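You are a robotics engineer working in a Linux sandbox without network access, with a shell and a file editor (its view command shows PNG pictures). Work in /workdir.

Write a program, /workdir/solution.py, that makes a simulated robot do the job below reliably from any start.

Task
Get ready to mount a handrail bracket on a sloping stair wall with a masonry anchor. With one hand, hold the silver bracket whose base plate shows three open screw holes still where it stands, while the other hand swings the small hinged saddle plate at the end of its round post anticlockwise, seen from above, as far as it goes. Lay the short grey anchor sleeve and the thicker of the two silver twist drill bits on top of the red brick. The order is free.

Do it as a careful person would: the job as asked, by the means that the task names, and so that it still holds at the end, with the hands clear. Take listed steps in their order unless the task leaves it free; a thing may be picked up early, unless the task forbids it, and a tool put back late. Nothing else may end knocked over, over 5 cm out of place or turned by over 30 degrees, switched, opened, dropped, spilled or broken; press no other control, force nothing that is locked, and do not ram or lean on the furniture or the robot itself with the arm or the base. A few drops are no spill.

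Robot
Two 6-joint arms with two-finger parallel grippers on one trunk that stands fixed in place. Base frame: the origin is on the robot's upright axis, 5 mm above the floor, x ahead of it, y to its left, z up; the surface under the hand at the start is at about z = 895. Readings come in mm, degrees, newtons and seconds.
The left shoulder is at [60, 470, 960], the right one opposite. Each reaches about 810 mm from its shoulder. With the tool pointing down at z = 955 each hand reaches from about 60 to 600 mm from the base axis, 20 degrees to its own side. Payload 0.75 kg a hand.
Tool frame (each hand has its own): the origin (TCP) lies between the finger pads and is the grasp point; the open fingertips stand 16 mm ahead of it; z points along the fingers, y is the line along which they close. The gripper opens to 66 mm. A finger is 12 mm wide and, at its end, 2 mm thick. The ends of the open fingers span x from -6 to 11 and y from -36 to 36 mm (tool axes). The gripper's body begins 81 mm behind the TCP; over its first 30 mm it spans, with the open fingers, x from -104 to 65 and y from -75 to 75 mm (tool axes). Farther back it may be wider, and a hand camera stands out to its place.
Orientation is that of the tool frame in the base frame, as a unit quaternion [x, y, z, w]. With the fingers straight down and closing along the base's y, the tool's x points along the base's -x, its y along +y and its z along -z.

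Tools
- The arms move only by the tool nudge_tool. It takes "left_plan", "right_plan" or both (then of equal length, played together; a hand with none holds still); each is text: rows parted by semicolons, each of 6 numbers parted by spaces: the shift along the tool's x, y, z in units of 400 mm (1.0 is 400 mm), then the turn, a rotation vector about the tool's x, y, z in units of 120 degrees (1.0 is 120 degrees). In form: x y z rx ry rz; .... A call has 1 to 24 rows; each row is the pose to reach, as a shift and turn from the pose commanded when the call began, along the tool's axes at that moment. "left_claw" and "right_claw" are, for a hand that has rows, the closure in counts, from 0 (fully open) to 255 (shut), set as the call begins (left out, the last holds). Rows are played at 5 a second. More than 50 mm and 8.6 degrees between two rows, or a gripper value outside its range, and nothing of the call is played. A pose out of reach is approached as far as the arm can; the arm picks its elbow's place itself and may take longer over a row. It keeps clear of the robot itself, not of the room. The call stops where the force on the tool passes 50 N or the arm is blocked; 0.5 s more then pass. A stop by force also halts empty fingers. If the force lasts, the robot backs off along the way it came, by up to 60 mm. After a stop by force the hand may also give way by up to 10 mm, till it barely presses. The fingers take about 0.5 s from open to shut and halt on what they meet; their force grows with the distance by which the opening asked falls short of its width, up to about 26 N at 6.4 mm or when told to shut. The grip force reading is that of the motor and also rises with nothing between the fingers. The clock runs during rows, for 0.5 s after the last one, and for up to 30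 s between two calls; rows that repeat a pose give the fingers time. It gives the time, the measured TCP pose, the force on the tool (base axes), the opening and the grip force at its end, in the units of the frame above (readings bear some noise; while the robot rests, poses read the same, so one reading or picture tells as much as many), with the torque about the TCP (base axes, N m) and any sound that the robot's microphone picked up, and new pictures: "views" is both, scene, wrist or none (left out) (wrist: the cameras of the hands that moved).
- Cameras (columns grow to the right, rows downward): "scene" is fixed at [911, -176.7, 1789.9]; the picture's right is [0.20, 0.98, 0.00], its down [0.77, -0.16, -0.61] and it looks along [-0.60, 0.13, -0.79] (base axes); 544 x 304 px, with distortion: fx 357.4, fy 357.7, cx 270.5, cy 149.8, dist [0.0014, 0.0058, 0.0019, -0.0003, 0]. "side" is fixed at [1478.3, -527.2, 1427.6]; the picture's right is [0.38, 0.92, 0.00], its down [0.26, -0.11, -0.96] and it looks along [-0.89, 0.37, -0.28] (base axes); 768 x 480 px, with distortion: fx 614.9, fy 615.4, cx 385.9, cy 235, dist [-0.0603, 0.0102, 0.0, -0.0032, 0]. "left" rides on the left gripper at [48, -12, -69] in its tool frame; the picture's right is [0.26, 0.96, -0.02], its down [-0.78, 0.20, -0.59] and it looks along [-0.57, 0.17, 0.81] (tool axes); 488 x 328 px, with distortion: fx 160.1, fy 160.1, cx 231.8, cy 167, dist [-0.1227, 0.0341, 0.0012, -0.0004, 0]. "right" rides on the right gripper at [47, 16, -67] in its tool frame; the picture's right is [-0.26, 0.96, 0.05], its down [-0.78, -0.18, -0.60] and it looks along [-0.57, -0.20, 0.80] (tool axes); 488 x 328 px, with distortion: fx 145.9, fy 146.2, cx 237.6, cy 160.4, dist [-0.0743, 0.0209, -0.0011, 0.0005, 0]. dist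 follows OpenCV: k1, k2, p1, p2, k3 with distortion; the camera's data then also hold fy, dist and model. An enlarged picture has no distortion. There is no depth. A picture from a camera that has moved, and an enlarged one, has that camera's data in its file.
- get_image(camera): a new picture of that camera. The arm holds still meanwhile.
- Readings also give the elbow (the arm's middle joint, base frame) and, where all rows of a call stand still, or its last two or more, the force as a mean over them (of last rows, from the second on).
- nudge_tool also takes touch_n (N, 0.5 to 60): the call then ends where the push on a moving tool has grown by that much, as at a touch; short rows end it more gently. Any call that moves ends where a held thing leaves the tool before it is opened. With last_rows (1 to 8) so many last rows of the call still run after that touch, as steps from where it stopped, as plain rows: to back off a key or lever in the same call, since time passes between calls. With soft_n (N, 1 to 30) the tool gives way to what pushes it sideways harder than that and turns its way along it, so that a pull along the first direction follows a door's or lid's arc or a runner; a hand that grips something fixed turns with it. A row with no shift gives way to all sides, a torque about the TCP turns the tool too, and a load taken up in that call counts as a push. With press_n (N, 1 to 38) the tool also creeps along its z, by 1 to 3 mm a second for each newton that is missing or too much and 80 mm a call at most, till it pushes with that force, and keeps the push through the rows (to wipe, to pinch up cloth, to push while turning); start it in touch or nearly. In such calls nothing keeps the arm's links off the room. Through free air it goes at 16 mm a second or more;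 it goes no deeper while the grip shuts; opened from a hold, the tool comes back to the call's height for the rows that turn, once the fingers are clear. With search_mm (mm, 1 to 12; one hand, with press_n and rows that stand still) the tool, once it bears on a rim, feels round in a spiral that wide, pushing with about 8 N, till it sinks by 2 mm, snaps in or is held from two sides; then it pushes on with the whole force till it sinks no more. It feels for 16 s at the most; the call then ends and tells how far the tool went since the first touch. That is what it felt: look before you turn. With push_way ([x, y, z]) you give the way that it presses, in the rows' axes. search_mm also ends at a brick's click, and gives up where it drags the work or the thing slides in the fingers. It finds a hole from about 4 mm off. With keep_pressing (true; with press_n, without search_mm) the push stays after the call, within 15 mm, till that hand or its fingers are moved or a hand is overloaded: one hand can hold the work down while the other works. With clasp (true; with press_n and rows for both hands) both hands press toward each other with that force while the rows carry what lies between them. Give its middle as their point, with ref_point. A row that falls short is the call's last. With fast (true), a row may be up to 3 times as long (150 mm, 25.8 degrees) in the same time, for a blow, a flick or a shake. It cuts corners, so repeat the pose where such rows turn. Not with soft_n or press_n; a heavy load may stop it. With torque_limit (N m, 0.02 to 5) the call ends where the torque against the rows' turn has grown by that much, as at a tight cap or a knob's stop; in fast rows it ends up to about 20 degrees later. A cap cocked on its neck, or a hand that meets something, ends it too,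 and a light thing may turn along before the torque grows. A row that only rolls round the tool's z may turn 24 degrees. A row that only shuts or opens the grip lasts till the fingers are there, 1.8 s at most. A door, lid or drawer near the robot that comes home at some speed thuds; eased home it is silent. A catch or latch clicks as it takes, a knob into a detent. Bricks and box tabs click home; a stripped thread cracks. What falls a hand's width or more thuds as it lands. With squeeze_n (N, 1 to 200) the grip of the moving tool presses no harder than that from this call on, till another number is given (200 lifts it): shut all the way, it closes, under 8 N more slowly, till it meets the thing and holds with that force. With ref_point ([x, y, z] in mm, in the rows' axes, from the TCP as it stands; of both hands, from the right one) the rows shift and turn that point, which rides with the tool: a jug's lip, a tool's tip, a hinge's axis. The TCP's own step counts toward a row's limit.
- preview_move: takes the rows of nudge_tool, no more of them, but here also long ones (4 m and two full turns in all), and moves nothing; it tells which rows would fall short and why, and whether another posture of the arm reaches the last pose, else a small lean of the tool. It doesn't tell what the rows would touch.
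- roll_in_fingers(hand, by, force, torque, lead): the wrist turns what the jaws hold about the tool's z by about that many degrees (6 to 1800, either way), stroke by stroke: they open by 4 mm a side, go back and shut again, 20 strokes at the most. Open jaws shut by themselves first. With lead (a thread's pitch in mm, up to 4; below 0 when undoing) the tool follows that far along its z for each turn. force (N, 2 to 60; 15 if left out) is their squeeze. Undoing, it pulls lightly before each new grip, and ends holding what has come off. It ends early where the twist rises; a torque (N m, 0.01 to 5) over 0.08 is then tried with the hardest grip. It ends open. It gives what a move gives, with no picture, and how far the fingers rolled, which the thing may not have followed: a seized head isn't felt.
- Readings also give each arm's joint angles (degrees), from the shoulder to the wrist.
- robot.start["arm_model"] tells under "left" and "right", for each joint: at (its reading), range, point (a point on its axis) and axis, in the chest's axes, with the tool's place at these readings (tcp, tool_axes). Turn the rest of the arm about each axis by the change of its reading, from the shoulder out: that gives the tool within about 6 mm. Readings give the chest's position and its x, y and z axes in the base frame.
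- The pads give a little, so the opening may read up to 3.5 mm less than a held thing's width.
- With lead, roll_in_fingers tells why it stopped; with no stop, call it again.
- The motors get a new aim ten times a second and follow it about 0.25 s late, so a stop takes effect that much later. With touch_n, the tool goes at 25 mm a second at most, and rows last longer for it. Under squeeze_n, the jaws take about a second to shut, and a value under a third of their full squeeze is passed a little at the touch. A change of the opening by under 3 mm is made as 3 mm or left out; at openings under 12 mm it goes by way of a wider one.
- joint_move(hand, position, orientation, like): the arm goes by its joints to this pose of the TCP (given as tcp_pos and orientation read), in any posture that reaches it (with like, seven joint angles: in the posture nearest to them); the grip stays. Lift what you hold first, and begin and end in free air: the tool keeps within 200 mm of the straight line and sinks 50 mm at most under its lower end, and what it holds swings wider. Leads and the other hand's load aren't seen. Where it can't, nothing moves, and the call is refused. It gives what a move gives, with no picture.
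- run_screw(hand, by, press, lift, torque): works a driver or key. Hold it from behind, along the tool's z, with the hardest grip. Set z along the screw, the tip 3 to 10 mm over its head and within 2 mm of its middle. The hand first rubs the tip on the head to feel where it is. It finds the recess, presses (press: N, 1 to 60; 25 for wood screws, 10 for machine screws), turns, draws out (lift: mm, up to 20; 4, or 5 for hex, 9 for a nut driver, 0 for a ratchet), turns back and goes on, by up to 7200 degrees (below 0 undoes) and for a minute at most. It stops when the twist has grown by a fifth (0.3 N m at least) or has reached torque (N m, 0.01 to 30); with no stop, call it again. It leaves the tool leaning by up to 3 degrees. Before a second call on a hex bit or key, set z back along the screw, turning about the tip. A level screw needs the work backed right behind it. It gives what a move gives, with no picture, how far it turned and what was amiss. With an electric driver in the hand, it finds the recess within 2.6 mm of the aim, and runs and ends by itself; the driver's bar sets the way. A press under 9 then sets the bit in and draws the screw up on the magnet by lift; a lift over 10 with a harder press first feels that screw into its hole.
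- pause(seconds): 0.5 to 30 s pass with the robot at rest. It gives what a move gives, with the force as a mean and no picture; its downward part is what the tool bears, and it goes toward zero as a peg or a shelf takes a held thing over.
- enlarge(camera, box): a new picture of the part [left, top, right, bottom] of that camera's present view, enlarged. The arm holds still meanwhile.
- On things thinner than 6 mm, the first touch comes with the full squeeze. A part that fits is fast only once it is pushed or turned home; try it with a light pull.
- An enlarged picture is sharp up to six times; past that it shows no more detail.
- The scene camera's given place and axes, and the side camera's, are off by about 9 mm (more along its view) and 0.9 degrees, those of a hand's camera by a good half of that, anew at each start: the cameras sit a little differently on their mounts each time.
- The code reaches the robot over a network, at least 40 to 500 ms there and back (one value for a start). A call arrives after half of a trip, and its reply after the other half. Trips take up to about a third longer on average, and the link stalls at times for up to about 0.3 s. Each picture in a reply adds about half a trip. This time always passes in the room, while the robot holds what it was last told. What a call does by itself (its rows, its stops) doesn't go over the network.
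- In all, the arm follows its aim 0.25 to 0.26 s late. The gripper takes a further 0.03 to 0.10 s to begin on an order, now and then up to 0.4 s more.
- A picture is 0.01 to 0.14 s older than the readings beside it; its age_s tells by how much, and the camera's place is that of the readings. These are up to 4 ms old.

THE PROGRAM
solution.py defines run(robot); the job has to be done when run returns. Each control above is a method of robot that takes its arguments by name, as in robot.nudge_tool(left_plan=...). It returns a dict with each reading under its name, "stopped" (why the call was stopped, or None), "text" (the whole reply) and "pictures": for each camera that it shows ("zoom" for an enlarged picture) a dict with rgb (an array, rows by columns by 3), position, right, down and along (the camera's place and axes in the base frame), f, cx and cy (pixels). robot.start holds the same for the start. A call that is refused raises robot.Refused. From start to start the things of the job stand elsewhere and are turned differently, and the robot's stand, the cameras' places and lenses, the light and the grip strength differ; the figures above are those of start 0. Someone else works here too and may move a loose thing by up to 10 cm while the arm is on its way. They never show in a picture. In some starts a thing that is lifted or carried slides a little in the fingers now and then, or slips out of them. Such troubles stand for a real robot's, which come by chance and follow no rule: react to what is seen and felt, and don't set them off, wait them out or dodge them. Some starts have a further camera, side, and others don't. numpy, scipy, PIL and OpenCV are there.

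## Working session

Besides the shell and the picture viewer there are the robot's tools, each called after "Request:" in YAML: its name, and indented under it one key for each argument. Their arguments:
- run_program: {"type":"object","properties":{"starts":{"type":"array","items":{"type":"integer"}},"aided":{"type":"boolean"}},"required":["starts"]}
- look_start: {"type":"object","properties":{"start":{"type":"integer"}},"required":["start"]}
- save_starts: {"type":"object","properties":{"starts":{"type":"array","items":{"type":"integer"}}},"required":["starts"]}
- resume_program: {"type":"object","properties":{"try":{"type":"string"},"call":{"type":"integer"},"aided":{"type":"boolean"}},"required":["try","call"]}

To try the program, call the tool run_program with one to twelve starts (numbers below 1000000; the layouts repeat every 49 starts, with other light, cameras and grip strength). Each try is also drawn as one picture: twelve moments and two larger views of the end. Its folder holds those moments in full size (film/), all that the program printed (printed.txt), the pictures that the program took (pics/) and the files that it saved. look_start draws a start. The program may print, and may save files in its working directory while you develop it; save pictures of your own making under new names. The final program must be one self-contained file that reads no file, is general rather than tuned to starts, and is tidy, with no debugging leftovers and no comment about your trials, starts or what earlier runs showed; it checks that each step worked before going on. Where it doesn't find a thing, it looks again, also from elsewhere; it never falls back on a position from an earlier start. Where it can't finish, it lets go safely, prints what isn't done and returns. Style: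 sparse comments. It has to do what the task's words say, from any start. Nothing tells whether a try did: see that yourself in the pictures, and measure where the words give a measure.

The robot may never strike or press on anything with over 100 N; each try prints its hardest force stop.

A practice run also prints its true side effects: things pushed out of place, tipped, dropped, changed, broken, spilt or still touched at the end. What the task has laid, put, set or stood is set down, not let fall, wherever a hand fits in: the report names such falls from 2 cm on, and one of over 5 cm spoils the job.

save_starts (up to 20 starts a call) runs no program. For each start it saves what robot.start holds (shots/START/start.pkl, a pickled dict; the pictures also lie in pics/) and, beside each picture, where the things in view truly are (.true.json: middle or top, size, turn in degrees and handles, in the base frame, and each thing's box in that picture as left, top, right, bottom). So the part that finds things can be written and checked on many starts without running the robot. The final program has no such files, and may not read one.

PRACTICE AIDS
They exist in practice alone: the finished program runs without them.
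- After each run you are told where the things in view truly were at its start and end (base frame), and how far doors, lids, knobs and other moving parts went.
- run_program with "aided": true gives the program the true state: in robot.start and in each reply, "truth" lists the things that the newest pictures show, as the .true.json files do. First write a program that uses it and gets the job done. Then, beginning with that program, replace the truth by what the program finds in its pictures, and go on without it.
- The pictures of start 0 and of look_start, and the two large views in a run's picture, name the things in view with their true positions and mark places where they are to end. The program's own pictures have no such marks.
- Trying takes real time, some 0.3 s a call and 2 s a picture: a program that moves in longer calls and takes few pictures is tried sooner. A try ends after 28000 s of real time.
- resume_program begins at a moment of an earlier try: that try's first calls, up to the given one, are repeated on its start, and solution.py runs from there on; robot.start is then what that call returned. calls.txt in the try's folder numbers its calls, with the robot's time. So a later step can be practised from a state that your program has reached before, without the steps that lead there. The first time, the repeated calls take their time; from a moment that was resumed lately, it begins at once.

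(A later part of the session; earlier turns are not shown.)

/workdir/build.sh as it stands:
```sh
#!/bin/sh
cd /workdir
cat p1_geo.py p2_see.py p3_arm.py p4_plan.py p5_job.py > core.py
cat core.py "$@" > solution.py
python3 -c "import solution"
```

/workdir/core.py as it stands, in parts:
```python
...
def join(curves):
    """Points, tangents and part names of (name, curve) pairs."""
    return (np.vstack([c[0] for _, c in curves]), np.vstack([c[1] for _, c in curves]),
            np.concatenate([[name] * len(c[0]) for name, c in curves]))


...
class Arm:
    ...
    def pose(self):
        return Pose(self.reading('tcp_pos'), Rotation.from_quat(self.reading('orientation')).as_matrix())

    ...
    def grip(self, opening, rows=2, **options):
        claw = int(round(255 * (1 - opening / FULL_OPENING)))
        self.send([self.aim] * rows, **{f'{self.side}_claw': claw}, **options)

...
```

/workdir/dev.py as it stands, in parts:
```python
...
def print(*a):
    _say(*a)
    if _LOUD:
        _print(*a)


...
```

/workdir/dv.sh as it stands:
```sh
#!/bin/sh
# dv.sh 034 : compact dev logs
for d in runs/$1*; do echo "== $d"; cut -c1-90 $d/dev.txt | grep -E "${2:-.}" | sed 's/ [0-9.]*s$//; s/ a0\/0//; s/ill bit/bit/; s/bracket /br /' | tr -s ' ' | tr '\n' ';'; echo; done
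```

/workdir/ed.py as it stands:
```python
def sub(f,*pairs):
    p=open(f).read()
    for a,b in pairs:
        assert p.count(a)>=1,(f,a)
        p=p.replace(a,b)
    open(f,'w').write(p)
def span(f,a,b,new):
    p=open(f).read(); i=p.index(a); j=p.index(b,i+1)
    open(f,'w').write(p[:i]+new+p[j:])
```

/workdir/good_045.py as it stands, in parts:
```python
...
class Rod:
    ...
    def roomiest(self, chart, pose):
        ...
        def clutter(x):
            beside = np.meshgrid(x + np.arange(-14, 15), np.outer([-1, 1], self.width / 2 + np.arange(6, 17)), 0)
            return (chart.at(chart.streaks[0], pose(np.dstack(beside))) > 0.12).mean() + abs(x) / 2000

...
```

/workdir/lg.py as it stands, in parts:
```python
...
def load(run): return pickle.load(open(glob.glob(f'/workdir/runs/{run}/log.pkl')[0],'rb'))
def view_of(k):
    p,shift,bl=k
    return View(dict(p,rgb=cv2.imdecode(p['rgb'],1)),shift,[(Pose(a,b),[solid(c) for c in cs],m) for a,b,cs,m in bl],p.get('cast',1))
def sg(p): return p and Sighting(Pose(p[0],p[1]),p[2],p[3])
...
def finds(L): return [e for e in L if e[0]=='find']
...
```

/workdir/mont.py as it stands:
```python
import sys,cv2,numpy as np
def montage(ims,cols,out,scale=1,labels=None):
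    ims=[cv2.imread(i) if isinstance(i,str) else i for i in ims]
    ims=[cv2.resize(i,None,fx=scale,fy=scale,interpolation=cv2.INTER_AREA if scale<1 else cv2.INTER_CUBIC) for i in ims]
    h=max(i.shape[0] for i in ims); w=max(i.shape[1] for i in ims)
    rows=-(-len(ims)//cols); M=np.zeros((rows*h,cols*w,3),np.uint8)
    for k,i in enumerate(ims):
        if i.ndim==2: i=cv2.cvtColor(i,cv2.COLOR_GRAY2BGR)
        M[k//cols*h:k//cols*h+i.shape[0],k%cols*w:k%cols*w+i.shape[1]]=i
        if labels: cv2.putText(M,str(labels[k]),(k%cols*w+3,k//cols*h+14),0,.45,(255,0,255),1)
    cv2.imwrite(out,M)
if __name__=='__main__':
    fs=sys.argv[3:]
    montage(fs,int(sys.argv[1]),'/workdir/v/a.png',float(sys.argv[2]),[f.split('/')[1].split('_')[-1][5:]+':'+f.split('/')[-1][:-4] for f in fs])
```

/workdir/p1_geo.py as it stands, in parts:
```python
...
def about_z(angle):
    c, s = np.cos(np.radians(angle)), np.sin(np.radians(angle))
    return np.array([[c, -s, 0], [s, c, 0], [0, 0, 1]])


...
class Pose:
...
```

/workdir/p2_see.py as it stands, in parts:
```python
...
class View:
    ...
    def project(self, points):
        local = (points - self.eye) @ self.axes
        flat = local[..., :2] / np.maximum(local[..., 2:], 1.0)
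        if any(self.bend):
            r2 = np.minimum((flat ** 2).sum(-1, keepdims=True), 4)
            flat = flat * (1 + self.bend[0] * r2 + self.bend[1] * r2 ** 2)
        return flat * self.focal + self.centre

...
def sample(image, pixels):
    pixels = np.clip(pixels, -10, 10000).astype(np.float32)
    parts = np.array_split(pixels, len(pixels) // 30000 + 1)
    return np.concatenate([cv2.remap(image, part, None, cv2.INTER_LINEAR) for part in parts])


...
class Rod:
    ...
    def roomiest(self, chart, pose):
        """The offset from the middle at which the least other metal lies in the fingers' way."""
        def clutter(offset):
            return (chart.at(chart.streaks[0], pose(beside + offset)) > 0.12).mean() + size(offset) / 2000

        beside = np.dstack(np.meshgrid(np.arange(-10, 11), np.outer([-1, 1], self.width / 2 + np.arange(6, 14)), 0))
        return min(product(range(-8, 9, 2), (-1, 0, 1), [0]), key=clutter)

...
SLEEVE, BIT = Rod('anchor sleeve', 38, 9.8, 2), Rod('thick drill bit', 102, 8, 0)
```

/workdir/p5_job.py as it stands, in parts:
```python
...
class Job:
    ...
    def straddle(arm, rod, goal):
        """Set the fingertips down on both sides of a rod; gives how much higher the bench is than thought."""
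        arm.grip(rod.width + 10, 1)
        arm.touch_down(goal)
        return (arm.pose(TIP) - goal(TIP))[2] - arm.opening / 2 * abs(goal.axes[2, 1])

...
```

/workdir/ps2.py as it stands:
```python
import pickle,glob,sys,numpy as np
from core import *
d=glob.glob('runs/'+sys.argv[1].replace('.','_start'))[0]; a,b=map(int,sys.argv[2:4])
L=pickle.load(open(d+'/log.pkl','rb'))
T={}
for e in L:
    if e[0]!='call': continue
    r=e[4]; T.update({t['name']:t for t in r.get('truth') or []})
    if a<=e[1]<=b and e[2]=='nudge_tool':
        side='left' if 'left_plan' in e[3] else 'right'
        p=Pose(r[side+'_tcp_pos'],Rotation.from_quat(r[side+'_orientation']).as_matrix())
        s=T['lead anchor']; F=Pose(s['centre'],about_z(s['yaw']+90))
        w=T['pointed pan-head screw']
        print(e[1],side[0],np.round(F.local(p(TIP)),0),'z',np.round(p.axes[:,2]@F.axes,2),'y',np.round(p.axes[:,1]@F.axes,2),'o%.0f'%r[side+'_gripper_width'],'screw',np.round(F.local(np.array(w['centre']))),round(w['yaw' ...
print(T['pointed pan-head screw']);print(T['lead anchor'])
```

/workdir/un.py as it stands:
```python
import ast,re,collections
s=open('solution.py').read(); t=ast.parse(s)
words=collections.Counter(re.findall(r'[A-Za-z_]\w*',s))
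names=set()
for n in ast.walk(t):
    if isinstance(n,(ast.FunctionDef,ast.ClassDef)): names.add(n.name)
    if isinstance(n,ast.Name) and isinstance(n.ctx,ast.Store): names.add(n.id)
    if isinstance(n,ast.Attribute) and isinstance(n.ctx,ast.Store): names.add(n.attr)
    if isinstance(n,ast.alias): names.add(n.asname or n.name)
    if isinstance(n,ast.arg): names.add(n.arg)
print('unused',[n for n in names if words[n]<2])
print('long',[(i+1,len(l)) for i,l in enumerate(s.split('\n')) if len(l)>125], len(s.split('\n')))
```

```bash
cd /workdir && ./dv.sh 053_start285 'sleeve|TB' | cut -c1-900; python3 ps2.py 053.287 186 215 | cut -c1-120 | head -32; python3 ps3.py s 053
```

```text
== runs/053_start285
TB 2: the left arm finds no way to i < travel<park<withdraw<clear_awa;172 sleeve s0.99 d[ 6 3 -1] y2;177 sleeve s1.00 d[ 1 5 -1] y-9;180 sleeve s1.00 d[-2 5 -1] y-9;182 sleeve s1.00 d[-2 4 -1] y-10;TB 214: a move fell short: stopped in < arrived<send<turn_join<go;anchor sleeve: a move fell short: stopped in row 3 (left hand): the held thing left the to;236 sleeve s1.00 d[ 5 3 -1] y7;240 sleeve s0.79 d[ 1 5 -1] y7;243 sleeve s1.00 d[-1 4 -1] y8;245 sleeve s0.92 d[-1 3 -1] y8;320 sleeve s0.00 d[ 292 -128 63] y-73;328 sleeve s1.00 d[-3 4 -1] y-17;333 sleeve s0.98 d[ 0 8 -1] y-15;337 sleeve s0.93 d[-1 7 -1] y-15;339 sleeve s0.95 d[ 0 8 -1] y-16;416 sleeve s0.99 d[ 6 3 -2] y90;
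186 l [-20.  -2.  89.] z [ 0.32 -0.03 -0.95] y [0.11 0.99 0.  ] o66 screw [-25.  39.  -1.] 141
189 l [-19.  -2.  88.] z [ 0.32 -0.03 -0.95] y [0.11 0.99 0.  ] o42 screw [-25.  39.  -1.] 141
190 l [ 1.  2. 49.] z [ 0.31 -0.03 -0.95] y [0.12 0.99 0.  ] o42 screw [-25.  39.  -1.] 141
192 l [ 2.  1. 28.] z [ 0.3  -0.05 -0.95] y [ 0.15  0.99 -0.  ] o42 screw [-25.  39.  -1.] 141
194 l [ 2.  1. 27.] z [ 0.3  -0.05 -0.95] y [ 0.15  0.99 -0.  ] o20 screw [-25.  39.  -1.] 141
195 l [ 2.  1. 25.] z [ 0.3  -0.05 -0.95] y [ 0.15  0.99 -0.  ] o20 screw [-25.  39.  -1.] 141
196 l [ 3. -2. 22.] z [ 0.3  -0.05 -0.95] y [ 0.12  0.99 -0.01] o20 screw [-25.  39.  -1.] 141
197 l [ 3. -1. 19.] z [ 0.31 -0.03 -0.95] y [ 0.1   0.99 -0.  ] o20 screw [-25.  39.  -1.] 141
198 l [ 3. -1. 17.] z [ 0.31 -0.04 -0.95] y [ 0.11  0.99 -0.  ] o20 screw [-25.  39.  -1.] 141
199 l [ 5. -1. 15.] z [ 0.31 -0.03 -0.95] y [0.1  0.99 0.  ] o20 screw [-25.  39.  -1.] 141
200 l [ 5. -1. 13.] z [ 0.31 -0.03 -0.95] y [0.1  0.99 0.  ] o20 screw [-25.  39.  -1.] 141
201 l [ 3. -2. 10.] z [ 0.31 -0.03 -0.95] y [0.11 0.99 0.  ] o20 screw [-25.  39.  -1.] 141
202 l [ 4. -1.  7.] z [ 0.31 -0.04 -0.95] y [ 0.1   0.99 -0.  ] o20 screw [-25.  39.  -1.] 141
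203 l [ 4. -1.  3.] z [ 0.3  -0.04 -0.95] y [ 0.1   0.99 -0.  ] o20 screw [-25.  39.  -1.] 141
204 l [ 5. -1.  1.] z [ 0.31 -0.03 -0.95] y [0.11 0.99 0.  ] o20 screw [-25.  39.  -1.] 141
205 l [ 5. -2. -1.] z [ 0.31 -0.03 -0.95] y [ 0.1   0.99 -0.  ] o20 screw [-25.  39.  -1.] 142
206 l [ 5. -1. -2.] z [ 0.31 -0.03 -0.95] y [ 0.1   0.99 -0.  ] o20 screw [-26.  40.  -1.] 142
207 l [ 5. -1. -2.] z [ 0.31 -0.03 -0.95] y [0.1  0.99 0.  ] o20 screw [-26.  40.  -1.] 142
208 l [ 5. -1. -2.] z [ 0.31 -0.03 -0.95] y [0.1  0.99 0.  ] o20 screw [-26.  40.  -1.] 142
209 l [ 5. -1. -2.] z [ 0.32 -0.03 -0.95] y [0.1  0.99 0.  ] o20 screw [-26.  40.  -1.] 142
210 l [ 5. -2. -2.] z [ 0.32 -0.03 -0.95] y [0.1  0.99 0.  ] o20 screw [-26.  40.  -1.] 142
211 l [ 5. -1. -1.] z [ 0.31 -0.03 -0.95] y [0.11 0.99 0.  ] o20 screw [-25.  41.  -1.] 142
212 l [ 4. -1.  1.] z [ 0.32 -0.03 -0.95] y [0.11 0.99 0.  ] o20 screw [-25.  41.  -1.] 142
213 l [ 5. -1.  7.] z [ 0.33 -0.03 -0.94] y [0.1  0.99 0.  ] o20 screw [-25.  41.  -1.] 142
214 l [ 5. -1. 11.] z [ 0.34 -0.03 -0.94] y [0.1  0.99 0.  ] o20 screw [-25.  41.  -1.] 142
215 l [ 5. -1. 14.] z [ 0.34 -0.03 -0.94] y [0.1  0.99 0.  ] o20 screw [-25.  41.  -1.] 142
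{'name': 'pointed pan-head screw', 'centre': [463.0, 318.0, 912.0], 'size': [11.0, 11.0, 67.0], 'yaw': 29.0, 'tilt': 87,
{'name': 'lead anchor', 'centre': [639.0, 242.0, 978.0], 'size': [10.0, 10.0, 38.0], 'yaw': -133.0, 'tilt': 89, 'foot_to
053 272 l see 7.4 aim -1.4 slide 3.3 slope 0.14 dz 3 sg -1 tilt -0.07
053 273 l see 3.4 aim -1.6 slide 4.9 slope -0.14 dz 1 sg 1 tilt 0.01
053 278 l see 1.1 aim -1.5 slide 2.2 slope -0.14 dz 2 sg 1 tilt -0.00
053 279 l see 0.0 aim -1.3 slide -5.7 slope -0.08 dz 0 sg 1 tilt -0.00
053 280 l see 2.5 aim -2.3 slide 3.8 slope -0.06 dz 1 sg 1 tilt 0.00
053 282 l see 0.3 aim -0.6 slide 0.0 slope -0.18 dz 2 sg 1 tilt 0.00
053 284 l see 0.7 aim -1.6 slide 5.8 slope -0.05 dz 2 sg 1 tilt 0.00
053 285 l see 1.0 aim -0.0 slide 1.7 slope 0.34 dz 6 sg 1 tilt -0.26
053 286 l see -0.7 aim -1.0 slide -3.6 slope -0.17 dz -0 sg 1 tilt -0.00
053 287 l see 1.7 aim -1.0 slide 1.9 slope -0.03 dz 1 sg 1 tilt 0.00
053 288 l see 1.1 aim -1.3 slide 2.5 slope -0.07 dz 1 sg 1 tilt 0.00
053 289 l see 2.8 aim -1.7 slide 2.5 slope -0.10 dz 3 sg 1 tilt 0.01
12 [ 1.8 -1.3  1.6 -0.   2.   0.8 -0. ] [2.1 0.5 3.2 0.1 1.6 0.6 0.1]
```

```bash
cd /workdir && cat > t54.py <<'E'
from lg import *
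import sys
ims=[]
for d in sys.argv[1:]:
    L=load(d.replace('.','_start'))
    for e in finds(L):
        if e[2]=='anchor sleeve' and e[5][0] in (50,8) and e[8]:
            s=sg(e[7]); v=view_of(e[3]); t=sg(e[8])
            P=Pose(s.pose(SLEEVE.middle),s.pose.axes if s.pose.axes[:,0]@t.pose.axes[:,0]>0 else s.pose.axes@about_z(180))
            g=np.dstack(np.meshgrid(np.arange(-40,40,.2),np.arange(50,-30,-.2),0))
            im=np.clip(sample(v.rgb,v.project(P(g))),0,255).astype(np.uint8).copy()
            for k in range(0,400,50): im[k,::4]=(0,0,255); im[::4,k]=(0,0,255)
            ims.append(im)
cv2.imwrite('v/a.png',np.hstack(ims[:4])[...,::-1])
E
python3 t54.py 053.287 053.288; grep -n "^TIP\|^def fingers" -A8 p1_geo.py | head -40
```

```text
139:TIP = np.array([3.2, 0, 16])
140-LENS = np.array([49, 0, -67])
141-DOWN = np.diag([1.0, -1, -1])
142-HAND_BODY = [box((-38, 38), (-76, 76), (-118, -81)), box((-45, 45), (-45, 45), (-235, -118)),
143-             box((-110, -38), (-30, 30), (-155, -94)), box((30, 68), (-32, 32), (-105, -55))]
144-
145-
146-@lru_cache(maxsize=None)
147:def fingers(opening):
148-    sections = [(16, (-1.8, 8.2), (0, 1.2)), (-36, (-20, 19), (4.5, 24)), (-81, (-20, 19), (4.5, 24))]
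149-    return [Solid([(x, s * (opening / 2 + y), z) for z, xs, ys in sections for x in xs for y in ys])
150-            for s in (-1, 1)]
151-
152-
153-def hand_solids(opening):
154-    return fingers(round(opening)) + HAND_BODY
155-
```

View /workdir/v/a.png

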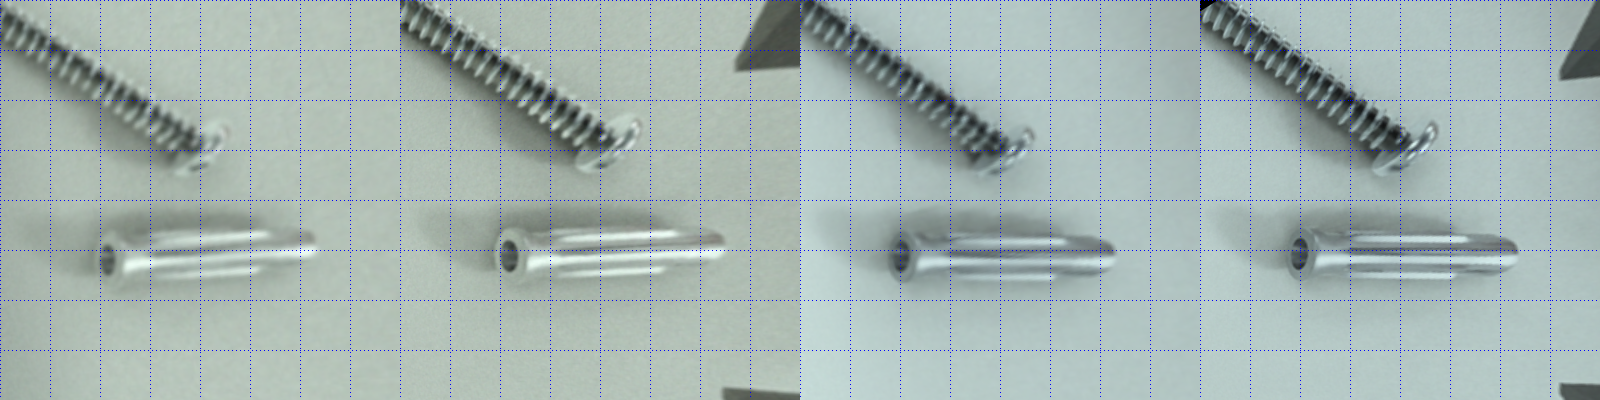

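```bash
cd /workdir && python3 ps2.py 053.285 196 216 | cut -c1-90 | head -22; python3 - <<'E'
import pickle
for e in pickle.load(open('/workdir/runs/053_start285/log.pkl','rb')):
    if e[0]=='call' and 206<=e[1]<=217:
        print(e[1],[(t['centre'],t['yaw'],t.get('tilt')) for t in e[4].get('truth') or [] if t['name']=='lead anchor'],e[4].get('left_gripper_width'))
E
```

```text
196 l [-12.   3.   2.] z [ 0.63 -0.3  -0.72] y [ 0.16  0.95 -0.26] o20 screw [-24.  38.  -
197 l [-11.   3.   1.] z [ 0.63 -0.31 -0.71] y [ 0.17  0.95 -0.26] o19 screw [-24.  38.  -
198 l [-11.   3.   1.] z [ 0.63 -0.31 -0.71] y [ 0.17  0.95 -0.26] o19 screw [-24.  38.  -
199 l [-11.   3.   2.] z [ 0.63 -0.31 -0.71] y [ 0.17  0.95 -0.27] o19 screw [-24.  38.  -
200 l [-10.   3.   1.] z [ 0.63 -0.31 -0.71] y [ 0.17  0.95 -0.27] o19 screw [-24.  38.  -
201 l [-10.   3.   1.] z [ 0.63 -0.31 -0.71] y [ 0.18  0.95 -0.26] o19 screw [-24.  39.  -
202 l [-11.   2.   1.] z [ 0.66 -0.24 -0.71] y [ 0.07  0.96 -0.26] o14 screw [-29.  35.  -
203 l [-11.   2.   1.] z [ 0.66 -0.24 -0.71] y [ 0.07  0.96 -0.26] o14 screw [-29.  35.  -
204 l [-11.   2.   1.] z [ 0.66 -0.24 -0.71] y [ 0.07  0.96 -0.26] o14 screw [-29.  35.  -
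205 l [-11.   2.   1.] z [ 0.66 -0.24 -0.71] y [ 0.07  0.96 -0.26] o14 screw [-29.  35.  -
206 l [-11.   2.   1.] z [ 0.66 -0.24 -0.72] y [ 0.07  0.96 -0.26] o14 screw [-29.  35.  -
207 l [-11.   1.   1.] z [ 0.66 -0.23 -0.71] y [ 0.05  0.96 -0.26] o8 screw [-30.  33.  -1
208 l [-11.   1.   1.] z [ 0.66 -0.23 -0.71] y [ 0.05  0.96 -0.26] o8 screw [-30.  33.  -1
209 l [-10.   1.   2.] z [ 0.65 -0.26 -0.71] y [ 0.09  0.96 -0.26] o7 screw [-27.  34.  -1
210 l [-10.   1.   3.] z [ 0.66 -0.25 -0.71] y [ 0.09  0.96 -0.26] o7 screw [-27.  34.  -3
211 l [-10.   1.   2.] z [ 0.66 -0.26 -0.7 ] y [ 0.09  0.96 -0.26] o7 screw [-27.  34. -10
212 l [-10.   0.   2.] z [ 0.67 -0.26 -0.7 ] y [ 0.09  0.96 -0.27] o7 screw [-27.  34. -17
213 l [-9.  0.  2.] z [ 0.67 -0.26 -0.69] y [ 0.09  0.96 -0.27] o7 screw [-27.  34. -22.] 
214 l [ -2. -46.  79.] z [-0.72 -0.05 -0.69] y [ 0.32 -0.91 -0.27] o0 screw [ 27. -69.  -1
215 l [ -1. -46.  80.] z [-0.72 -0.05 -0.69] y [ 0.32 -0.91 -0.26] o16 screw [ 27. -69.  -
216 l [ -2. -46.  80.] z [-0.72 -0.05 -0.69] y [ 0.32 -0.91 -0.27] o16 screw [ 27. -69.  -
{'name': 'pointed pan-head screw', 'centre': [535.0, -5.0, 910.0], 'size': [11.0, 11.0, 67
206 [([540.0, -50.0, 911.0], -123.0, 89)] 13.7
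207 [([541.0, -49.0, 911.0], -124.0, 89)] 8.2
208 [([541.0, -49.0, 911.0], -124.0, 89)] 8.2
209 [([540.0, -48.0, 911.0], -122.0, 89)] 7.4
210 [([540.0, -48.0, 913.0], -122.0, 88)] 7.4
211 [([540.0, -48.0, 920.0], -122.0, 89)] 7.4
212 [([540.0, -48.0, 927.0], -122.0, 89)] 7.4
213 [([540.0, -48.0, 932.0], -122.0, 90)] 7.4
214 [([492.0, -65.0, 911.0], 33.0, 89)] 0.0
215 [([492.0, -65.0, 911.0], 33.0, 89)] 16.0
216 [([492.0, -65.0, 911.0], 33.0, 89)] 16.0
217 [([492.0, -65.0, 911.0], 33.0, 89)] 16.0
```

```bash
cd /workdir && python3 ps3.py b 05 | tail -1; python3 - <<'E'
import numpy as np,pickle,glob
o=np.load('/workdir/ps3_b.npy'); print(np.sort((o[:,0]+o[:,1]).round(1)))
out=[]
for d in sorted(glob.glob('/workdir/runs/05*')):
    z0=None
    for e in pickle.load(open(d+'/log.pkl','rb')):
        if e[0]!='call': continue
        t=[t for t in e[4].get('truth') or [] if t['name']=='lead anchor']
        if not t: continue
        z0=z0 or t[0]['centre'][2]
        if t[0]['centre'][2]>z0+15 and e[2]=='nudge_tool':
            s='left' if 'left_plan' in e[3] else 'right'
            out.append('%s.%s:%.1f'%(d[-11:-9],d[-3:],e[4][s+'_gripper_width'])); break
print(' '.join(out))
E
```

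```text
48 [ 0.  -0.2  0.3  0.1  1.6  0.2 -0.1] [1.3 0.7 1.7 0.1 1.5 1.  0.1]
[-2.7 -2.4 -2.2 -2.1 -2.1 -2.  -2.  -1.8 -1.7 -1.7 -1.5 -1.5 -1.2 -1.1
 -1.  -1.  -1.  -0.8 -0.8 -0.7 -0.7 -0.6 -0.4 -0.4 -0.2 -0.1 -0.  -0.
  0.1  0.2  0.4  0.5  0.5  0.5  0.5  0.6  0.6  0.8  0.9  1.1  1.2  1.4
  1.5  2.1  2.1  2.3  2.8  3.1]
50.245:7.8 50.246:7.8 50.247:7.6 50.248:7.7 50.249:7.8 50.250:7.6 50.251:7.9 50.252:7.7 50.253:7.8 50.254:7.6 50.255:8.1 50.256:7.8 51.158:7.8 51.251:7.9 51.256:7.8 51.257:7.7 51.258:8.8 51.259:7.7 51.260:7.7 51.261:8.9 51.262:7.7 51.263:7.7 51.264:7.8 51.265:7.8 52.266:7.8 52.267:7.8 52.268:8.0 52.269:7.7 52.270:7.7 52.271:7.7 52.272:7.8 52.273:7.6 52.274:7.8 52.275:7.8 52.276:7.6 52.277:7.8 53.272:7.7 53.273:7.6 53.278:7.6 53.279:7.8 53.280:7.7 53.282:7.9 53.284:7.6 53.285:7.4 53.286:7.7 53.287:7.8 53.288:7.7 53.289:7.7
```

```bash
cd /workdir && PYTHONPATH=. python3 - <<'E'
from ed import *
sub('p2_see.py',('np.arange(-10, 11), np.outer([-1, 1], self.width / 2 + np.arange(6, 14))','np.arange(-14, 15), np.outer([-1, 1], self.width / 2 + np.arange(6, 17))'),('range(-8, 9, 2), (-1, 0, 1)','range(-6, 7, 2), (-1, 0, 1)'))
sub('p5_job.py',('arm.grip(rod.width + 10, 1)','arm.grip(rod.width + 9, 1)'))
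E
./build.sh && python3 un.py; sed -n 1,166p p1_geo.py
```

```text
unused ['__matmul__', 'run', '__call__']
long [(397, 128), (582, 136), (797, 126), (973, 133), (1104, 131), (1131, 130)] 1619
"""Swing the handrail bracket's saddle to its stop, then lay the anchor sleeve and the thick bit on the brick.

Lengths are in mm, angles in degrees. Things are found by fitting their outlines to the edges in a picture.
"""
from collections import Counter
from contextlib import suppress
from copy import copy
from dataclasses import dataclass, replace
from functools import lru_cache
from itertools import chain, product

import cv2
import numpy as np
from scipy.spatial import ConvexHull
from scipy.spatial.transform import Rotation

X, Y, Z = np.eye(3)


class Trouble(Exception):
    pass


class Hopeless(Trouble):
    pass


# Geometry

def turn(vector):
    return Rotation.from_rotvec(vector, degrees=True).as_matrix()


def turn_of(matrix):
    return Rotation.from_matrix(matrix).as_rotvec(degrees=True)


def about_z(angle):
    c, s = np.cos(np.radians(angle)), np.sin(np.radians(angle))
    return np.array([[c, -s, 0], [s, c, 0], [0, 0, 1]])


def about_y(angle):
    c, s = np.cos(np.radians(angle)), np.sin(np.radians(angle))
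    return np.array([[c, 0, s], [0, 1, 0], [-s, 0, c]])


def heading(v):
    return np.degrees(np.arctan2(v[1], v[0]))


def size(v):
    return float(np.linalg.norm(v))


def unit(v):
    return v / np.maximum(np.linalg.norm(v, axis=-1, keepdims=True), 1e-9)


class Pose:
    def __init__(self, place=(0, 0, 0), axes=np.eye(3)):
        self.place, self.axes = np.array(place, float), axes

    @staticmethod
    def putting(point, place, axes):
        """The pose with these axes that has its own point at place."""
        return Pose(place - axes @ point, axes)

    def __call__(self, points):
        return np.asarray(points) @ self.axes.T + self.place

    def __matmul__(self, other):
        return Pose(self(other.place), self.axes @ other.axes)

    def local(self, points):
        return (points - self.place) @ self.axes

    def inverse(self):
        return Pose(-self.place @ self.axes, self.axes.T)

    def moved(self, shift):
        return Pose(self.place + shift, self.axes)

    def swung(self, angle):
        return Pose(self.place, about_z(angle) @ self.axes)

    def level(self):
        return Pose(self.place, about_z(heading(self.axes[:, 0])))


class Solid:
    """The convex hull of some corners."""

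    def __init__(self, corners):
        self.corners = np.array(corners, float)
        hull = ConvexHull(self.corners)
        self.planes = np.unique(hull.equations.round(5), axis=0)
        blends = np.array([b for b in product(range(5), repeat=3) if sum(b) == 4]) / 4
        self.skin = np.unique((blends @ self.corners[hull.simplices]).reshape(-1, 3).round(1), axis=0)

    def heights(self, points):
        return points @ self.planes[:, :3].T + self.planes[:, 3]

    def gap(self, points):
        return self.heights(points).max(-1).min()

    def hides(self, points, eye, margin=0.0):
        start = self.heights(points) - margin
        rise = self.heights(eye) - margin - start
        crossing = -start / np.where(rise == 0, 1e-9, rise)
        entry = np.where(rise < 0, crossing, 0).max(-1)
        leave = np.where(rise >= 0, crossing, 1).min(-1)
        return np.maximum(entry, 0) < np.minimum(leave, 1)


def box(xs, ys, zs):
    return Solid(list(product(xs, ys, zs)))


def line(a, b, count):
    a, b = np.array(a, float), np.array(b, float)
    return a + np.outer((np.arange(count) + 0.5) / count, b - a), np.tile(unit(b - a), (count, 1))


def arc(centre, first, second, angles):
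    c, s = np.cos(np.radians(angles))[:, None], np.sin(np.radians(angles))[:, None]
    return centre + c * first + s * second, unit(c * second - s * first)


def join(curves):
    """Points, tangents and part names of (name, curve) pairs."""
    return (np.vstack([c[0] for _, c in curves]), np.vstack([c[1] for _, c in curves]),
            np.concatenate([[name] * len(c[0]) for name, c in curves]))


# The hand, in its tool frame

FULL_OPENING = 66.0
TIP = np.array([3.2, 0, 16])
LENS = np.array([49, 0, -67])
DOWN = np.diag([1.0, -1, -1])
HAND_BODY = [box((-38, 38), (-76, 76), (-118, -81)), box((-45, 45), (-45, 45), (-235, -118)),
             box((-110, -38), (-30, 30), (-155, -94)), box((30, 68), (-32, 32), (-105, -55))]


@lru_cache(maxsize=None)
def fingers(opening):
    sections = [(16, (-1.8, 8.2), (0, 1.2)), (-36, (-20, 19), (4.5, 24)), (-81, (-20, 19), (4.5, 24))]
    return [Solid([(x, s * (opening / 2 + y), z) for z, xs, ys in sections for x in xs for y in ys])
            for s in (-1, 1)]


def hand_solids(opening):
    return fingers(round(opening)) + HAND_BODY


def skin_of(solids):
    return np.vstack([solid.skin for solid in solids])


def clearance(pose, solids, other_pose, others):
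    theirs = pose.local(other_pose(skin_of(others)))
    ours = other_pose.local(pose(skin_of(solids)))
    return min([solid.gap(theirs) for solid in solids] + [other.gap(ours) for other in others])
```

```bash
cd /workdir && sed -n '1,/^class Chart/p' p2_see.py
```

```text
# Pictures

class View:
    def __init__(self, picture, shift=0.0, blockers=(), cast=1):
        self.rgb = (picture['rgb'] / cast).astype(np.float32)
        self.eye = np.array(picture['position']) + shift
        self.axes = np.column_stack([picture['right'], picture['down'], picture['along']])
        self.focal = picture['f']
        self.centre = np.array([picture['cx'], picture['cy']])
        self.bend = picture.get('dist', [0, 0])[:2]
        self.shape = np.array(self.rgb.shape[1::-1])
        self.blockers = list(blockers)
        grey = self.rgb.mean(2)
        white = np.maximum(np.median(self.rgb[grey >= np.percentile(grey, 75)], axis=0), 40)
        self.cast = white / white.mean()
        self.paint(grey * 200 / white.mean())

    def paint(self, grey):
        self.grey = blurred(grey.astype(np.float32), 0.8)
        self.slope = np.dstack([cv2.Sobel(self.grey, -1, 1, 0), cv2.Sobel(self.grey, -1, 0, 1)]) / 8
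        self.plain = morphed((np.abs(self.slope).sum(2) < 3).astype(np.uint8), cv2.MORPH_ERODE, 41)
        self.fields = {}

    def repainted(self, grey):
        other = copy(self)
        other.paint(grey)
        return other

    def project(self, points):
        local = (points - self.eye) @ self.axes
        flat = local[..., :2] / np.maximum(local[..., 2:], 1.0)
        if any(self.bend):
            r2 = np.minimum((flat ** 2).sum(-1, keepdims=True), 4)
            flat = flat * (1 + self.bend[0] * r2 + self.bend[1] * r2 ** 2)
        return flat * self.focal + self.centre

    def scale(self, point):
        return self.focal / max((point - self.eye) @ self.axes[:, 2], 30)

    def normals(self, points, tangents):
        along = unit(self.project(points + 0.1 * tangents) - self.project(points))
        return along[:, ::-1] * [-1, 1]

    def shows(self, points):
        pixels = self.project(points)
        shown = ((pixels > 1) & (pixels < self.shape - 2)).all(-1)
        for pose, solids, margin in self.blockers:
            local, eye = pose.local(points), pose.local(self.eye)
            for solid in solids:
                shown &= ~solid.hides(local, eye, margin)
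        return shown

    def field(self, blur):
        """Edge directions as doubled angles, of length near 1 where an edge is clear."""
        step = max(round(3 * np.log2(blur)), -1)
        if step not in self.fields:
            blur = 2 ** (step / 3)
            gx, gy = cv2.split(self.slope)
            a, b, energy = (blurred(m, blur) for m in (gx * gx - gy * gy, 2 * gx * gy, gx * gx + gy * gy))
            self.fields[step] = np.dstack([a, b]) / (energy + 9 / max(blur, 1) ** 0.5)[..., None]
        return self.fields[step]

    def agreement(self, points, tangents, shifts, blur):
        """How well an edge runs along each outline point, for each shift of the outline: -1 to 1."""
        nx, ny = self.normals(points, tangents).T
        seen = sample(self.field(blur * self.scale(points.mean(0))), self.project(points + shifts[:, None]))
        return seen[..., 0] * (nx * nx - ny * ny) + seen[..., 1] * 2 * nx * ny

    def snap(self, points, tangents, reach):
        """The nearest strong edge across each outline point: pixels, normals and weights."""
        reach = max(reach * self.scale(points.mean(0)), 2)
        pixels, normals = self.project(points), self.normals(points, tangents)
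        steps = np.linspace(-reach, reach, 41)
        slope = sample(self.slope, pixels[:, None] + normals[:, None] * steps[:, None])
        across = np.abs((slope * normals[:, None]).sum(-1))
        strength = np.maximum(3 * across - 2 * np.linalg.norm(slope, axis=-1), 0)
        peaks = np.zeros_like(strength)
        peaks[:, 1:-1] = strength[:, 1:-1] * (across[:, 1:-1] >= np.maximum(across[:, 2:], across[:, :-2]))
        best = (np.sqrt(peaks) * np.exp(-0.6 * (steps / reach) ** 2)).argmax(1)
        weights = np.clip(peaks[np.arange(len(best)), best] / 4 - 0.25, 0, 1)
        return pixels + normals * steps[best, None], normals, weights


def sample(image, pixels):
    pixels = np.clip(pixels, -10, 10000).astype(np.float32)
    parts = np.array_split(pixels, len(pixels) // 30000 + 1)
    return np.concatenate([cv2.remap(image, part, None, cv2.INTER_LINEAR) for part in parts])


def blurred(image, radius):
    return cv2.GaussianBlur(image, (0, 0), radius)


def morphed(image, operation, diameter):
    return cv2.morphologyEx(image, operation, cv2.getStructuringElement(cv2.MORPH_ELLIPSE, (diameter, diameter)))


def ramp(value, none, full):
    return np.clip((value - none) / (full - none), 0, 1)


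def redness(rgb):
    r, g, b = cv2.split(blurred(rgb, 1))
    return ramp((r - np.maximum(g, b)) / (r + 15), 0.14, 0.28)


@dataclass
class Sighting:
    pose: Pose
    angle: float = 0.0
    score: float = 0.0
    on_red: bool = False
    roomiest: tuple = (0, 0, 0)
    decoys: tuple = ()


def best(sightings):
    return max(sightings, key=lambda sighting: sighting.score)


class Shape:
    """A thing whose outline can be found in a view. Its origin is on the surface under its middle."""
    name = ''
    middle = np.zeros(3)
    radius = 0.0
    solids = ()
    bulky = True
    symmetry = 360
    grain = 3.0
    detail = 1.0
    tries = 4
    least_score = 0.5

    def outline(self, eye, angle):
        raise NotImplementedError

    def bent(self, points, parts, angle):
        return points

    def hinged(self, view, sighting):
        return sighting

    def likeness(self, view, sighting):
        return 1.0

    def shown_outline(self, view, sighting):
        points, tangents, parts = self.outline(sighting.pose.local(view.eye), sighting.angle)
        shown = view.shows(sighting.pose(points))
        return points[shown], tangents[shown], parts[shown], shown.mean()

    def proposals(self, view, guess, reach, swing, rises):
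        cells = int(np.ceil(reach * 5 / size(guess.pose.place - view.eye)))
        half = reach / cells
        ticks = np.linspace(-half, half, int(2 * half / self.grain) + 2)
        shifts = np.array(list(product(ticks, ticks, rises)))
        swing = min(swing, self.symmetry / 2)
        yaws = np.linspace(-swing, swing, 2 * int(np.radians(swing) * self.radius / self.grain / 1.6 + 0.5) + 1)
        found = []
        centres = (2 * np.arange(cells) + 1) * half - reach
        for dx, dy in product(centres, centres):
            centre = guess.pose.moved([dx, dy, 0])
            likely = shifts[self.likely(view, centre(self.middle) + shifts)]
            found += [self.best_shifted(view, replace(guess, pose=centre.swung(yaw)), likely) for yaw in yaws if len(likely)]
        kept = []
        ends = np.array([X, -X]) * self.radius
        for one in sorted(found, key=lambda s: -s.score):
            if all(size(one.pose(ends) - other.pose(ends)) > 4 * self.grain for other in kept):
                kept.append(one)
            if len(kept) == self.tries * min(cells, 3):
                break
        return kept

    def likely(self, view, middles):
        pixels = view.project(middles)
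        return ((pixels > -50) & (pixels < view.shape + 50)).all(1) & (sample(view.plain, pixels[:, None])[:, 0] < 1)

    def best_shifted(self, view, sighting, shifts):
        scores = self.rough_scores(view, sighting, shifts)
        return replace(sighting, pose=sighting.pose.moved(shifts[scores.argmax()]), score=scores.max())

    def rough_scores(self, view, sighting, shifts):
        pose = sighting.pose
        points, tangents, _ = self.outline(pose.local(view.eye), sighting.angle)
        return view.agreement(pose(points[::2]), tangents[::2] @ pose.axes.T, shifts, 0.45 * self.grain).mean(1)

    def refine(self, view, sighting, prior, spread):
        """Gauss-Newton fit of pose and angle; spread tells how far each may be from the prior."""
        for reach in np.array([2, 1.3, 0.8, 0.5, 0.4]) * self.grain:
            points, tangents, parts, _ = self.shown_outline(view, sighting)
            if len(points) < 16:
                return replace(sighting, score=0.0)
            pose = sighting.pose
            scale = view.scale(pose(self.middle))
            pixels, normals, weights = view.snap(pose(points), tangents @ pose.axes.T, reach)
            noise = (0.3 * scale + 0.4) * np.sqrt(len(points) / 30)
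            offset = np.r_[pose(self.middle) - prior.pose(self.middle), turn_of(pose.axes @ prior.pose.axes.T),
                           sighting.angle - prior.angle]

            def changed(x):
                return Pose.putting(self.middle, pose(self.middle) + x[:3], turn(x[3:6]) @ pose.axes)

            def misses(x):
                return ((view.project(changed(x)(self.bent(points, parts, x[6]))) - pixels) * normals).sum(1)

            x = np.zeros(7)
            miss = misses(x)
            slopes = np.column_stack([misses(d) - miss for d in 0.1 * np.eye(7)]) / 0.1
            firm = 1 / np.square(spread)
            for _ in range(6):
                trust = weights / (1 + ((miss + slopes @ x) / max(0.3 * reach * scale, 0.7)) ** 2) / noise ** 2
                x = -np.linalg.solve((slopes.T * trust) @ slopes + np.diag(firm), slopes.T @ (trust * miss) + firm * offset)
            sighting = Sighting(changed(x), sighting.angle + x[6])
        return self.judged(view, sighting)

    def judged(self, view, sighting):
        points, tangents, _, share = self.shown_outline(view, sighting)
        if len(points) < 16:
            return replace(sighting, score=0.0)
        pose = sighting.pose
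        agreement = view.agreement(pose(points), tangents @ pose.axes.T, np.zeros((1, 3)), 0.15 * self.grain).mean()
        return replace(sighting, score=agreement * self.likeness(view, sighting) * min(1, share / 0.5))

    def confirms(self, view, sighting):
        return sighting.score > self.least_score

    def find(self, view, guess, reach, swing, height):
        """The best sighting within reach and swing of the guess, given the doubt in its height."""
        def fit(start):
            prior = replace(start, pose=start.pose.moved((guess.pose.place - start.pose.place) * Z))
            fitted = self.refine(view, start, prior, np.array([100, 100, height, slope, slope, 400, 30]))
            return replace(fitted, score=fitted.score * (1 - 0.1 * size(fitted.pose.place - guess.pose.place) / max(reach, 60)))

        slope, rises = min(height, 3), height * np.arange(-2, 3) if height > 5 else (0,)
        seen = best([fit(fit(one)) for one in [guess] + self.proposals(view, guess, reach, swing, rises)])
        gaze = unit(seen.pose(self.middle) - view.eye)
        nudges = np.vstack([view.axes.T[:2], 2 * gaze, 4 * gaze]) * self.grain
        for _ in range(3):
            start = best([seen, fit(self.hinged(view, seen))])
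            seen = best([start] + [fit(replace(start, pose=start.pose.moved(nudge))) for nudge in (*nudges, *-nudges)])
            if seen.score < start.score + 0.01:
                break
        return seen


class Fingertips(Shape):
    name = 'fingertips'
    middle = TIP
    radius = 45
    grain = 1.2

    def outline(self, eye, angle):
        curves = []
        for s in (-1, 1):
            edges = [((7.2, 0, 16), (-0.8, 0, 16), 8), ((-2.15, 0.09, 15), (-9.5, 2, -6), 14),
                     ((8.4, 1.45, 15), (11.8, 8.95, -2), 14)]
            for a, b, count in edges:
                a, b = ((np.array(p) + Y * FULL_OPENING / 2) * [1, s, 1] for p in (a, b))
                curves.append(('finger', line(a, b, count)))
        return join(curves)

    def contrasts(self, view, tool, shifts):
        """How much lighter it is just outside the outline than just inside, for each shift: 0 to 1."""
        points, tangents, _ = self.outline(None, 0)
        pixels, normals = view.project(tool(points) + shifts[:, None]), view.normals(tool(points), tangents @ tool.axes.T)
        cores = tool(np.sign(points) * [0, FULL_OPENING / 2 + 4, 0])
        outward = np.sign(((view.project(tool(points)) - view.project(cores)) * normals).sum(1, keepdims=True))
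        step = 1.2 * view.scale(tool(TIP)) * outward * normals
        return ramp(sample(view.grey, pixels + step) / (sample(view.grey, pixels - step) + 5), 1, 1.5).mean(1)

    def rough_scores(self, view, sighting, shifts):
        return super().rough_scores(view, sighting, shifts) + self.contrasts(view, sighting.pose, shifts)

    def likeness(self, view, sighting):
        return self.contrasts(view, sighting.pose, np.zeros((1, 3)))[0]

    def locate(self, view, tool):
        """The hand's pose as its own camera sees it."""
        across, along = np.arange(-14, 14.1, 1.0), np.arange(-30, 30.1, 2.0)
        shifts = np.array(list(product(across, across, along))) @ view.axes.T
        guess = self.best_shifted(view, Sighting(tool), shifts)
        return self.refine(view, guess, guess, np.array([50, 50, 50, 0.01, 0.01, 0.01, 1]))


class Bracket(Shape):
    """x runs along the post to the saddle; the angle is the saddle's, anticlockwise."""
    name = 'bracket'
    middle = np.array([10.0, 0, 40])
    radius = 70
    pivot = np.array([61.0, 0, 66])
    rail = np.array([25.3, 0, 0])
    holes = np.array([(7.7, 16.2, 6.2), (7.7, -16.2, 6.2), (-43.5, 0, 6.2)])
    stop = 40.0
    post = Solid([(x, 8 * np.cos(a), 66 + 8 * np.sin(a)) for x in (-18, 55) for a in np.arange(12) * np.pi / 6])
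    upright = box((-17, 6), (-6, 6), (6, 60))
    plate = box((-55, 20.3), (-23.6, 23.6), (0, 6.4))
    hinge = box((55, 65), (-5, 5), (59, 73))
    solids = [post, upright, plate, box((55, 78), (-17, 17), (51, 81))]

    def __init__(self, holder=None):
        self.holder, self.least_score = holder, 0.33 if holder else 0.5

    def saddle(self, angle):
        return Pose(self.pivot, about_z(angle))

    def bent(self, points, parts, angle):
        return np.where((parts == 'saddle')[:, None], self.saddle(angle)(points - self.pivot), points)

    def hinged(self, view, sighting):
        return best([self.judged(view, replace(sighting, angle=angle)) for angle in np.linspace(-self.stop, self.stop, 17)])

    def outline(self, eye, angle):
        saddle = self.saddle(angle)
        curves = [('saddle', (saddle(points), tangents @ saddle.axes.T)) for points, tangents in self.saddle_edges()]
        curves += [('post', edge) for edge in self.post_edges(eye)] + [('plate', edge) for edge in self.plate_edges(eye)]
        curves += [('hole', arc(hole, 6.1 * X, 6.1 * Y, np.arange(0, 360, 36))) for hole in self.holes]
        points, tangents, parts = join(curves)
        shown = ~self.hides(points, eye, saddle)
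        return points[shown], tangents[shown], parts[shown]

    def saddle_edges(self):
        yield line((-4.3, -4, 7.3), (-4.3, 4, 7.3), 4)
        for s in (-1, 1):
            yield line((-3.8, s * 4.5, 7.3), (3, s * 4.5, 7.3), 4)
            for radius in (19.8, 22.3):
                rim = self.rail - radius * about_y(s * 41)[:, 0]
                yield line(rim - 12.5 * Y, rim + 12.5 * Y, 10)
                yield arc(self.rail + s * 13 * Y, -radius * X, radius * Z, np.linspace(-37, 37, 8))

    def post_edges(self, eye):
        across = (eye - self.pivot) * [0, 1, 1]
        front, flank, ahead = 7.9 * unit(across), 7.9 * np.cross(unit(across), X), 7.9 / max(size(across), 9)
        for s in (-1, 1):
            rim = self.pivot * Z + ahead * front + s * np.sqrt(1 - ahead ** 2) * flank
            yield line(rim - 17 * X, rim + 54 * X, 20)
        for x in (-17.8, 49.4, 54.8):
            yield arc(self.pivot * Z + x * X, front, flank, np.linspace(-65, 65, 6))

    @staticmethod
    def plate_edges(eye):
        for s in (-1, 1):
            z = 6.2 * (s * eye[1] < 23.4)
            yield line((-50, s * 23.4, z), (15.3, s * 23.4, z), 16)
        for x, far in ((-55.2, eye[0] > -55.2), (20.4, eye[0] < 20.4)):
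            yield line((x, -18.6, 6.2 * far), (x, 18.6, 6.2 * far), 12)

    def hides(self, points, eye, saddle):
        lifted = points + 1.5 * unit(eye - points)
        hidden = np.any([solid.hides(lifted, eye, -0.7) for solid in (self.post, self.upright, self.hinge)], axis=0)
        ray = saddle.local(lifted[:, None] + unit(eye - points)[:, None] * np.arange(0, 130, 1.5)[:, None]) - self.rail
        x, y, z = np.moveaxis(ray, -1, 0)
        hidden |= ((np.abs(np.hypot(x, z) - 21.05) < 1.15) & (np.abs(y) < 12.9) & (np.abs(z) < -0.86 * x)).any(1)
        for solid in hand_solids(14) if self.holder else ():
            hidden |= solid.hides(self.holder.local(points), self.holder.local(eye), 2)
        return hidden

    def confirms(self, view, sighting):
        """Fit it again with its distance left free; only the bare bracket is dark where the screw holes are."""
        gaze = sighting.pose(self.middle) - view.eye
        starts = [replace(sighting, pose=sighting.pose.moved(share * gaze)) for share in np.linspace(-0.05, 0.05, 5)]
        seen = best([sighting] + [self.refine(view, one, one, np.array([30, 30, 30, 3, 3, 10, 30])) for one in starts])
        pose, depths = seen.pose, []
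        pits = morphed(np.log(view.grey + 20), cv2.MORPH_BLACKHAT, 2 * int(5 * view.scale(pose.place)) + 1)
        for core in self.holes[:, None] + list(product(np.linspace(-3, 3, 9), np.linspace(-3, 3, 9), [-1.7])):
            shown = view.shows(pose(core)) & ~self.hides(core, pose.local(view.eye), self.saddle(seen.angle))
            if shown.mean() > 0.3:
                depths.append(sample(pits, view.project(pose(core[shown]))[None]).max())
        return super().confirms(view, seen) and sum(depths) > 0.12 * len(depths)


class Brick(Shape):
    name = 'brick'
    height = 65.0
    middle = np.array([0, 0, 40.0])
    radius = 125
    solids = [box((-107, 107), (-51, 51), (0, height))]
    symmetry = 180
    grain = 6.0
    detail = 0.5

    def outline(self, eye, angle):
        half = np.array([106.5, 50, self.height / 2])
        centre = half * Z
        curves = []
        for k, a, b in product(range(3), (-1, 1), (-1, 1)):
            along, first, second = np.roll(np.eye(3), -k, 0) * [[1], [a], [b]]
            facing = [(eye - centre - n * half) @ n > 0 for n in (first, second)]
            if facing[0] != facing[1]:
                middle, reach = centre + (first + second) * half, along * (half - 4)
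                curves.append(('edge', line(middle - reach, middle + reach, int(half[k] / 3.5))))
        return join(curves)

    def likely(self, view, middles):
        return (sample(view.grey, view.project(middles[:, None]))[:, 0] > 100) | ~view.shows(middles)

    def rough_scores(self, view, sighting, shifts):
        points = sighting.pose(self.outline(sighting.pose.local(view.eye), 0)[0][::2])
        inner = points + 0.15 * (points.mean(0) - points)
        filled = sample(view.grey, view.project(inner + shifts[:, None])).mean(1) / 200
        return super().rough_scores(view, sighting, shifts) + 0.5 * filled

    def likeness(self, view, sighting):
        top = sighting.pose(list(product(np.linspace(-95, 95, 12), np.linspace(-40, 40, 6), [self.height])))
        top = top[view.shows(top)]
        if len(top) < 10:
            return 0.0
        return min(1, sample(view.grey, view.project(top)[None]).mean() / 170)

    def find(self, view, *args):
        return super().find(view.repainted(200 * redness(view.rgb)), *args)

    def adjusted(self, view, guess):
        """A close view shows few of its edges, so it may only shift a good guess a little."""
        view = view.repainted(200 * redness(view.rgb))
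        starts = [replace(guess, pose=guess.pose @ Pose([0, y, z])) for y in (0, -14, 14) for z in (0, -10, 10)]
        fits = [self.refine(view, start, guess, np.array([6, 12, 6, 2, 2, 5, 1])) for start in starts]
        return best([replace(fit, score=fit.score - (size(fit.pose(self.middle) - guess.pose(self.middle)) / 55) ** 2) for fit in fits])


class Chart:
```

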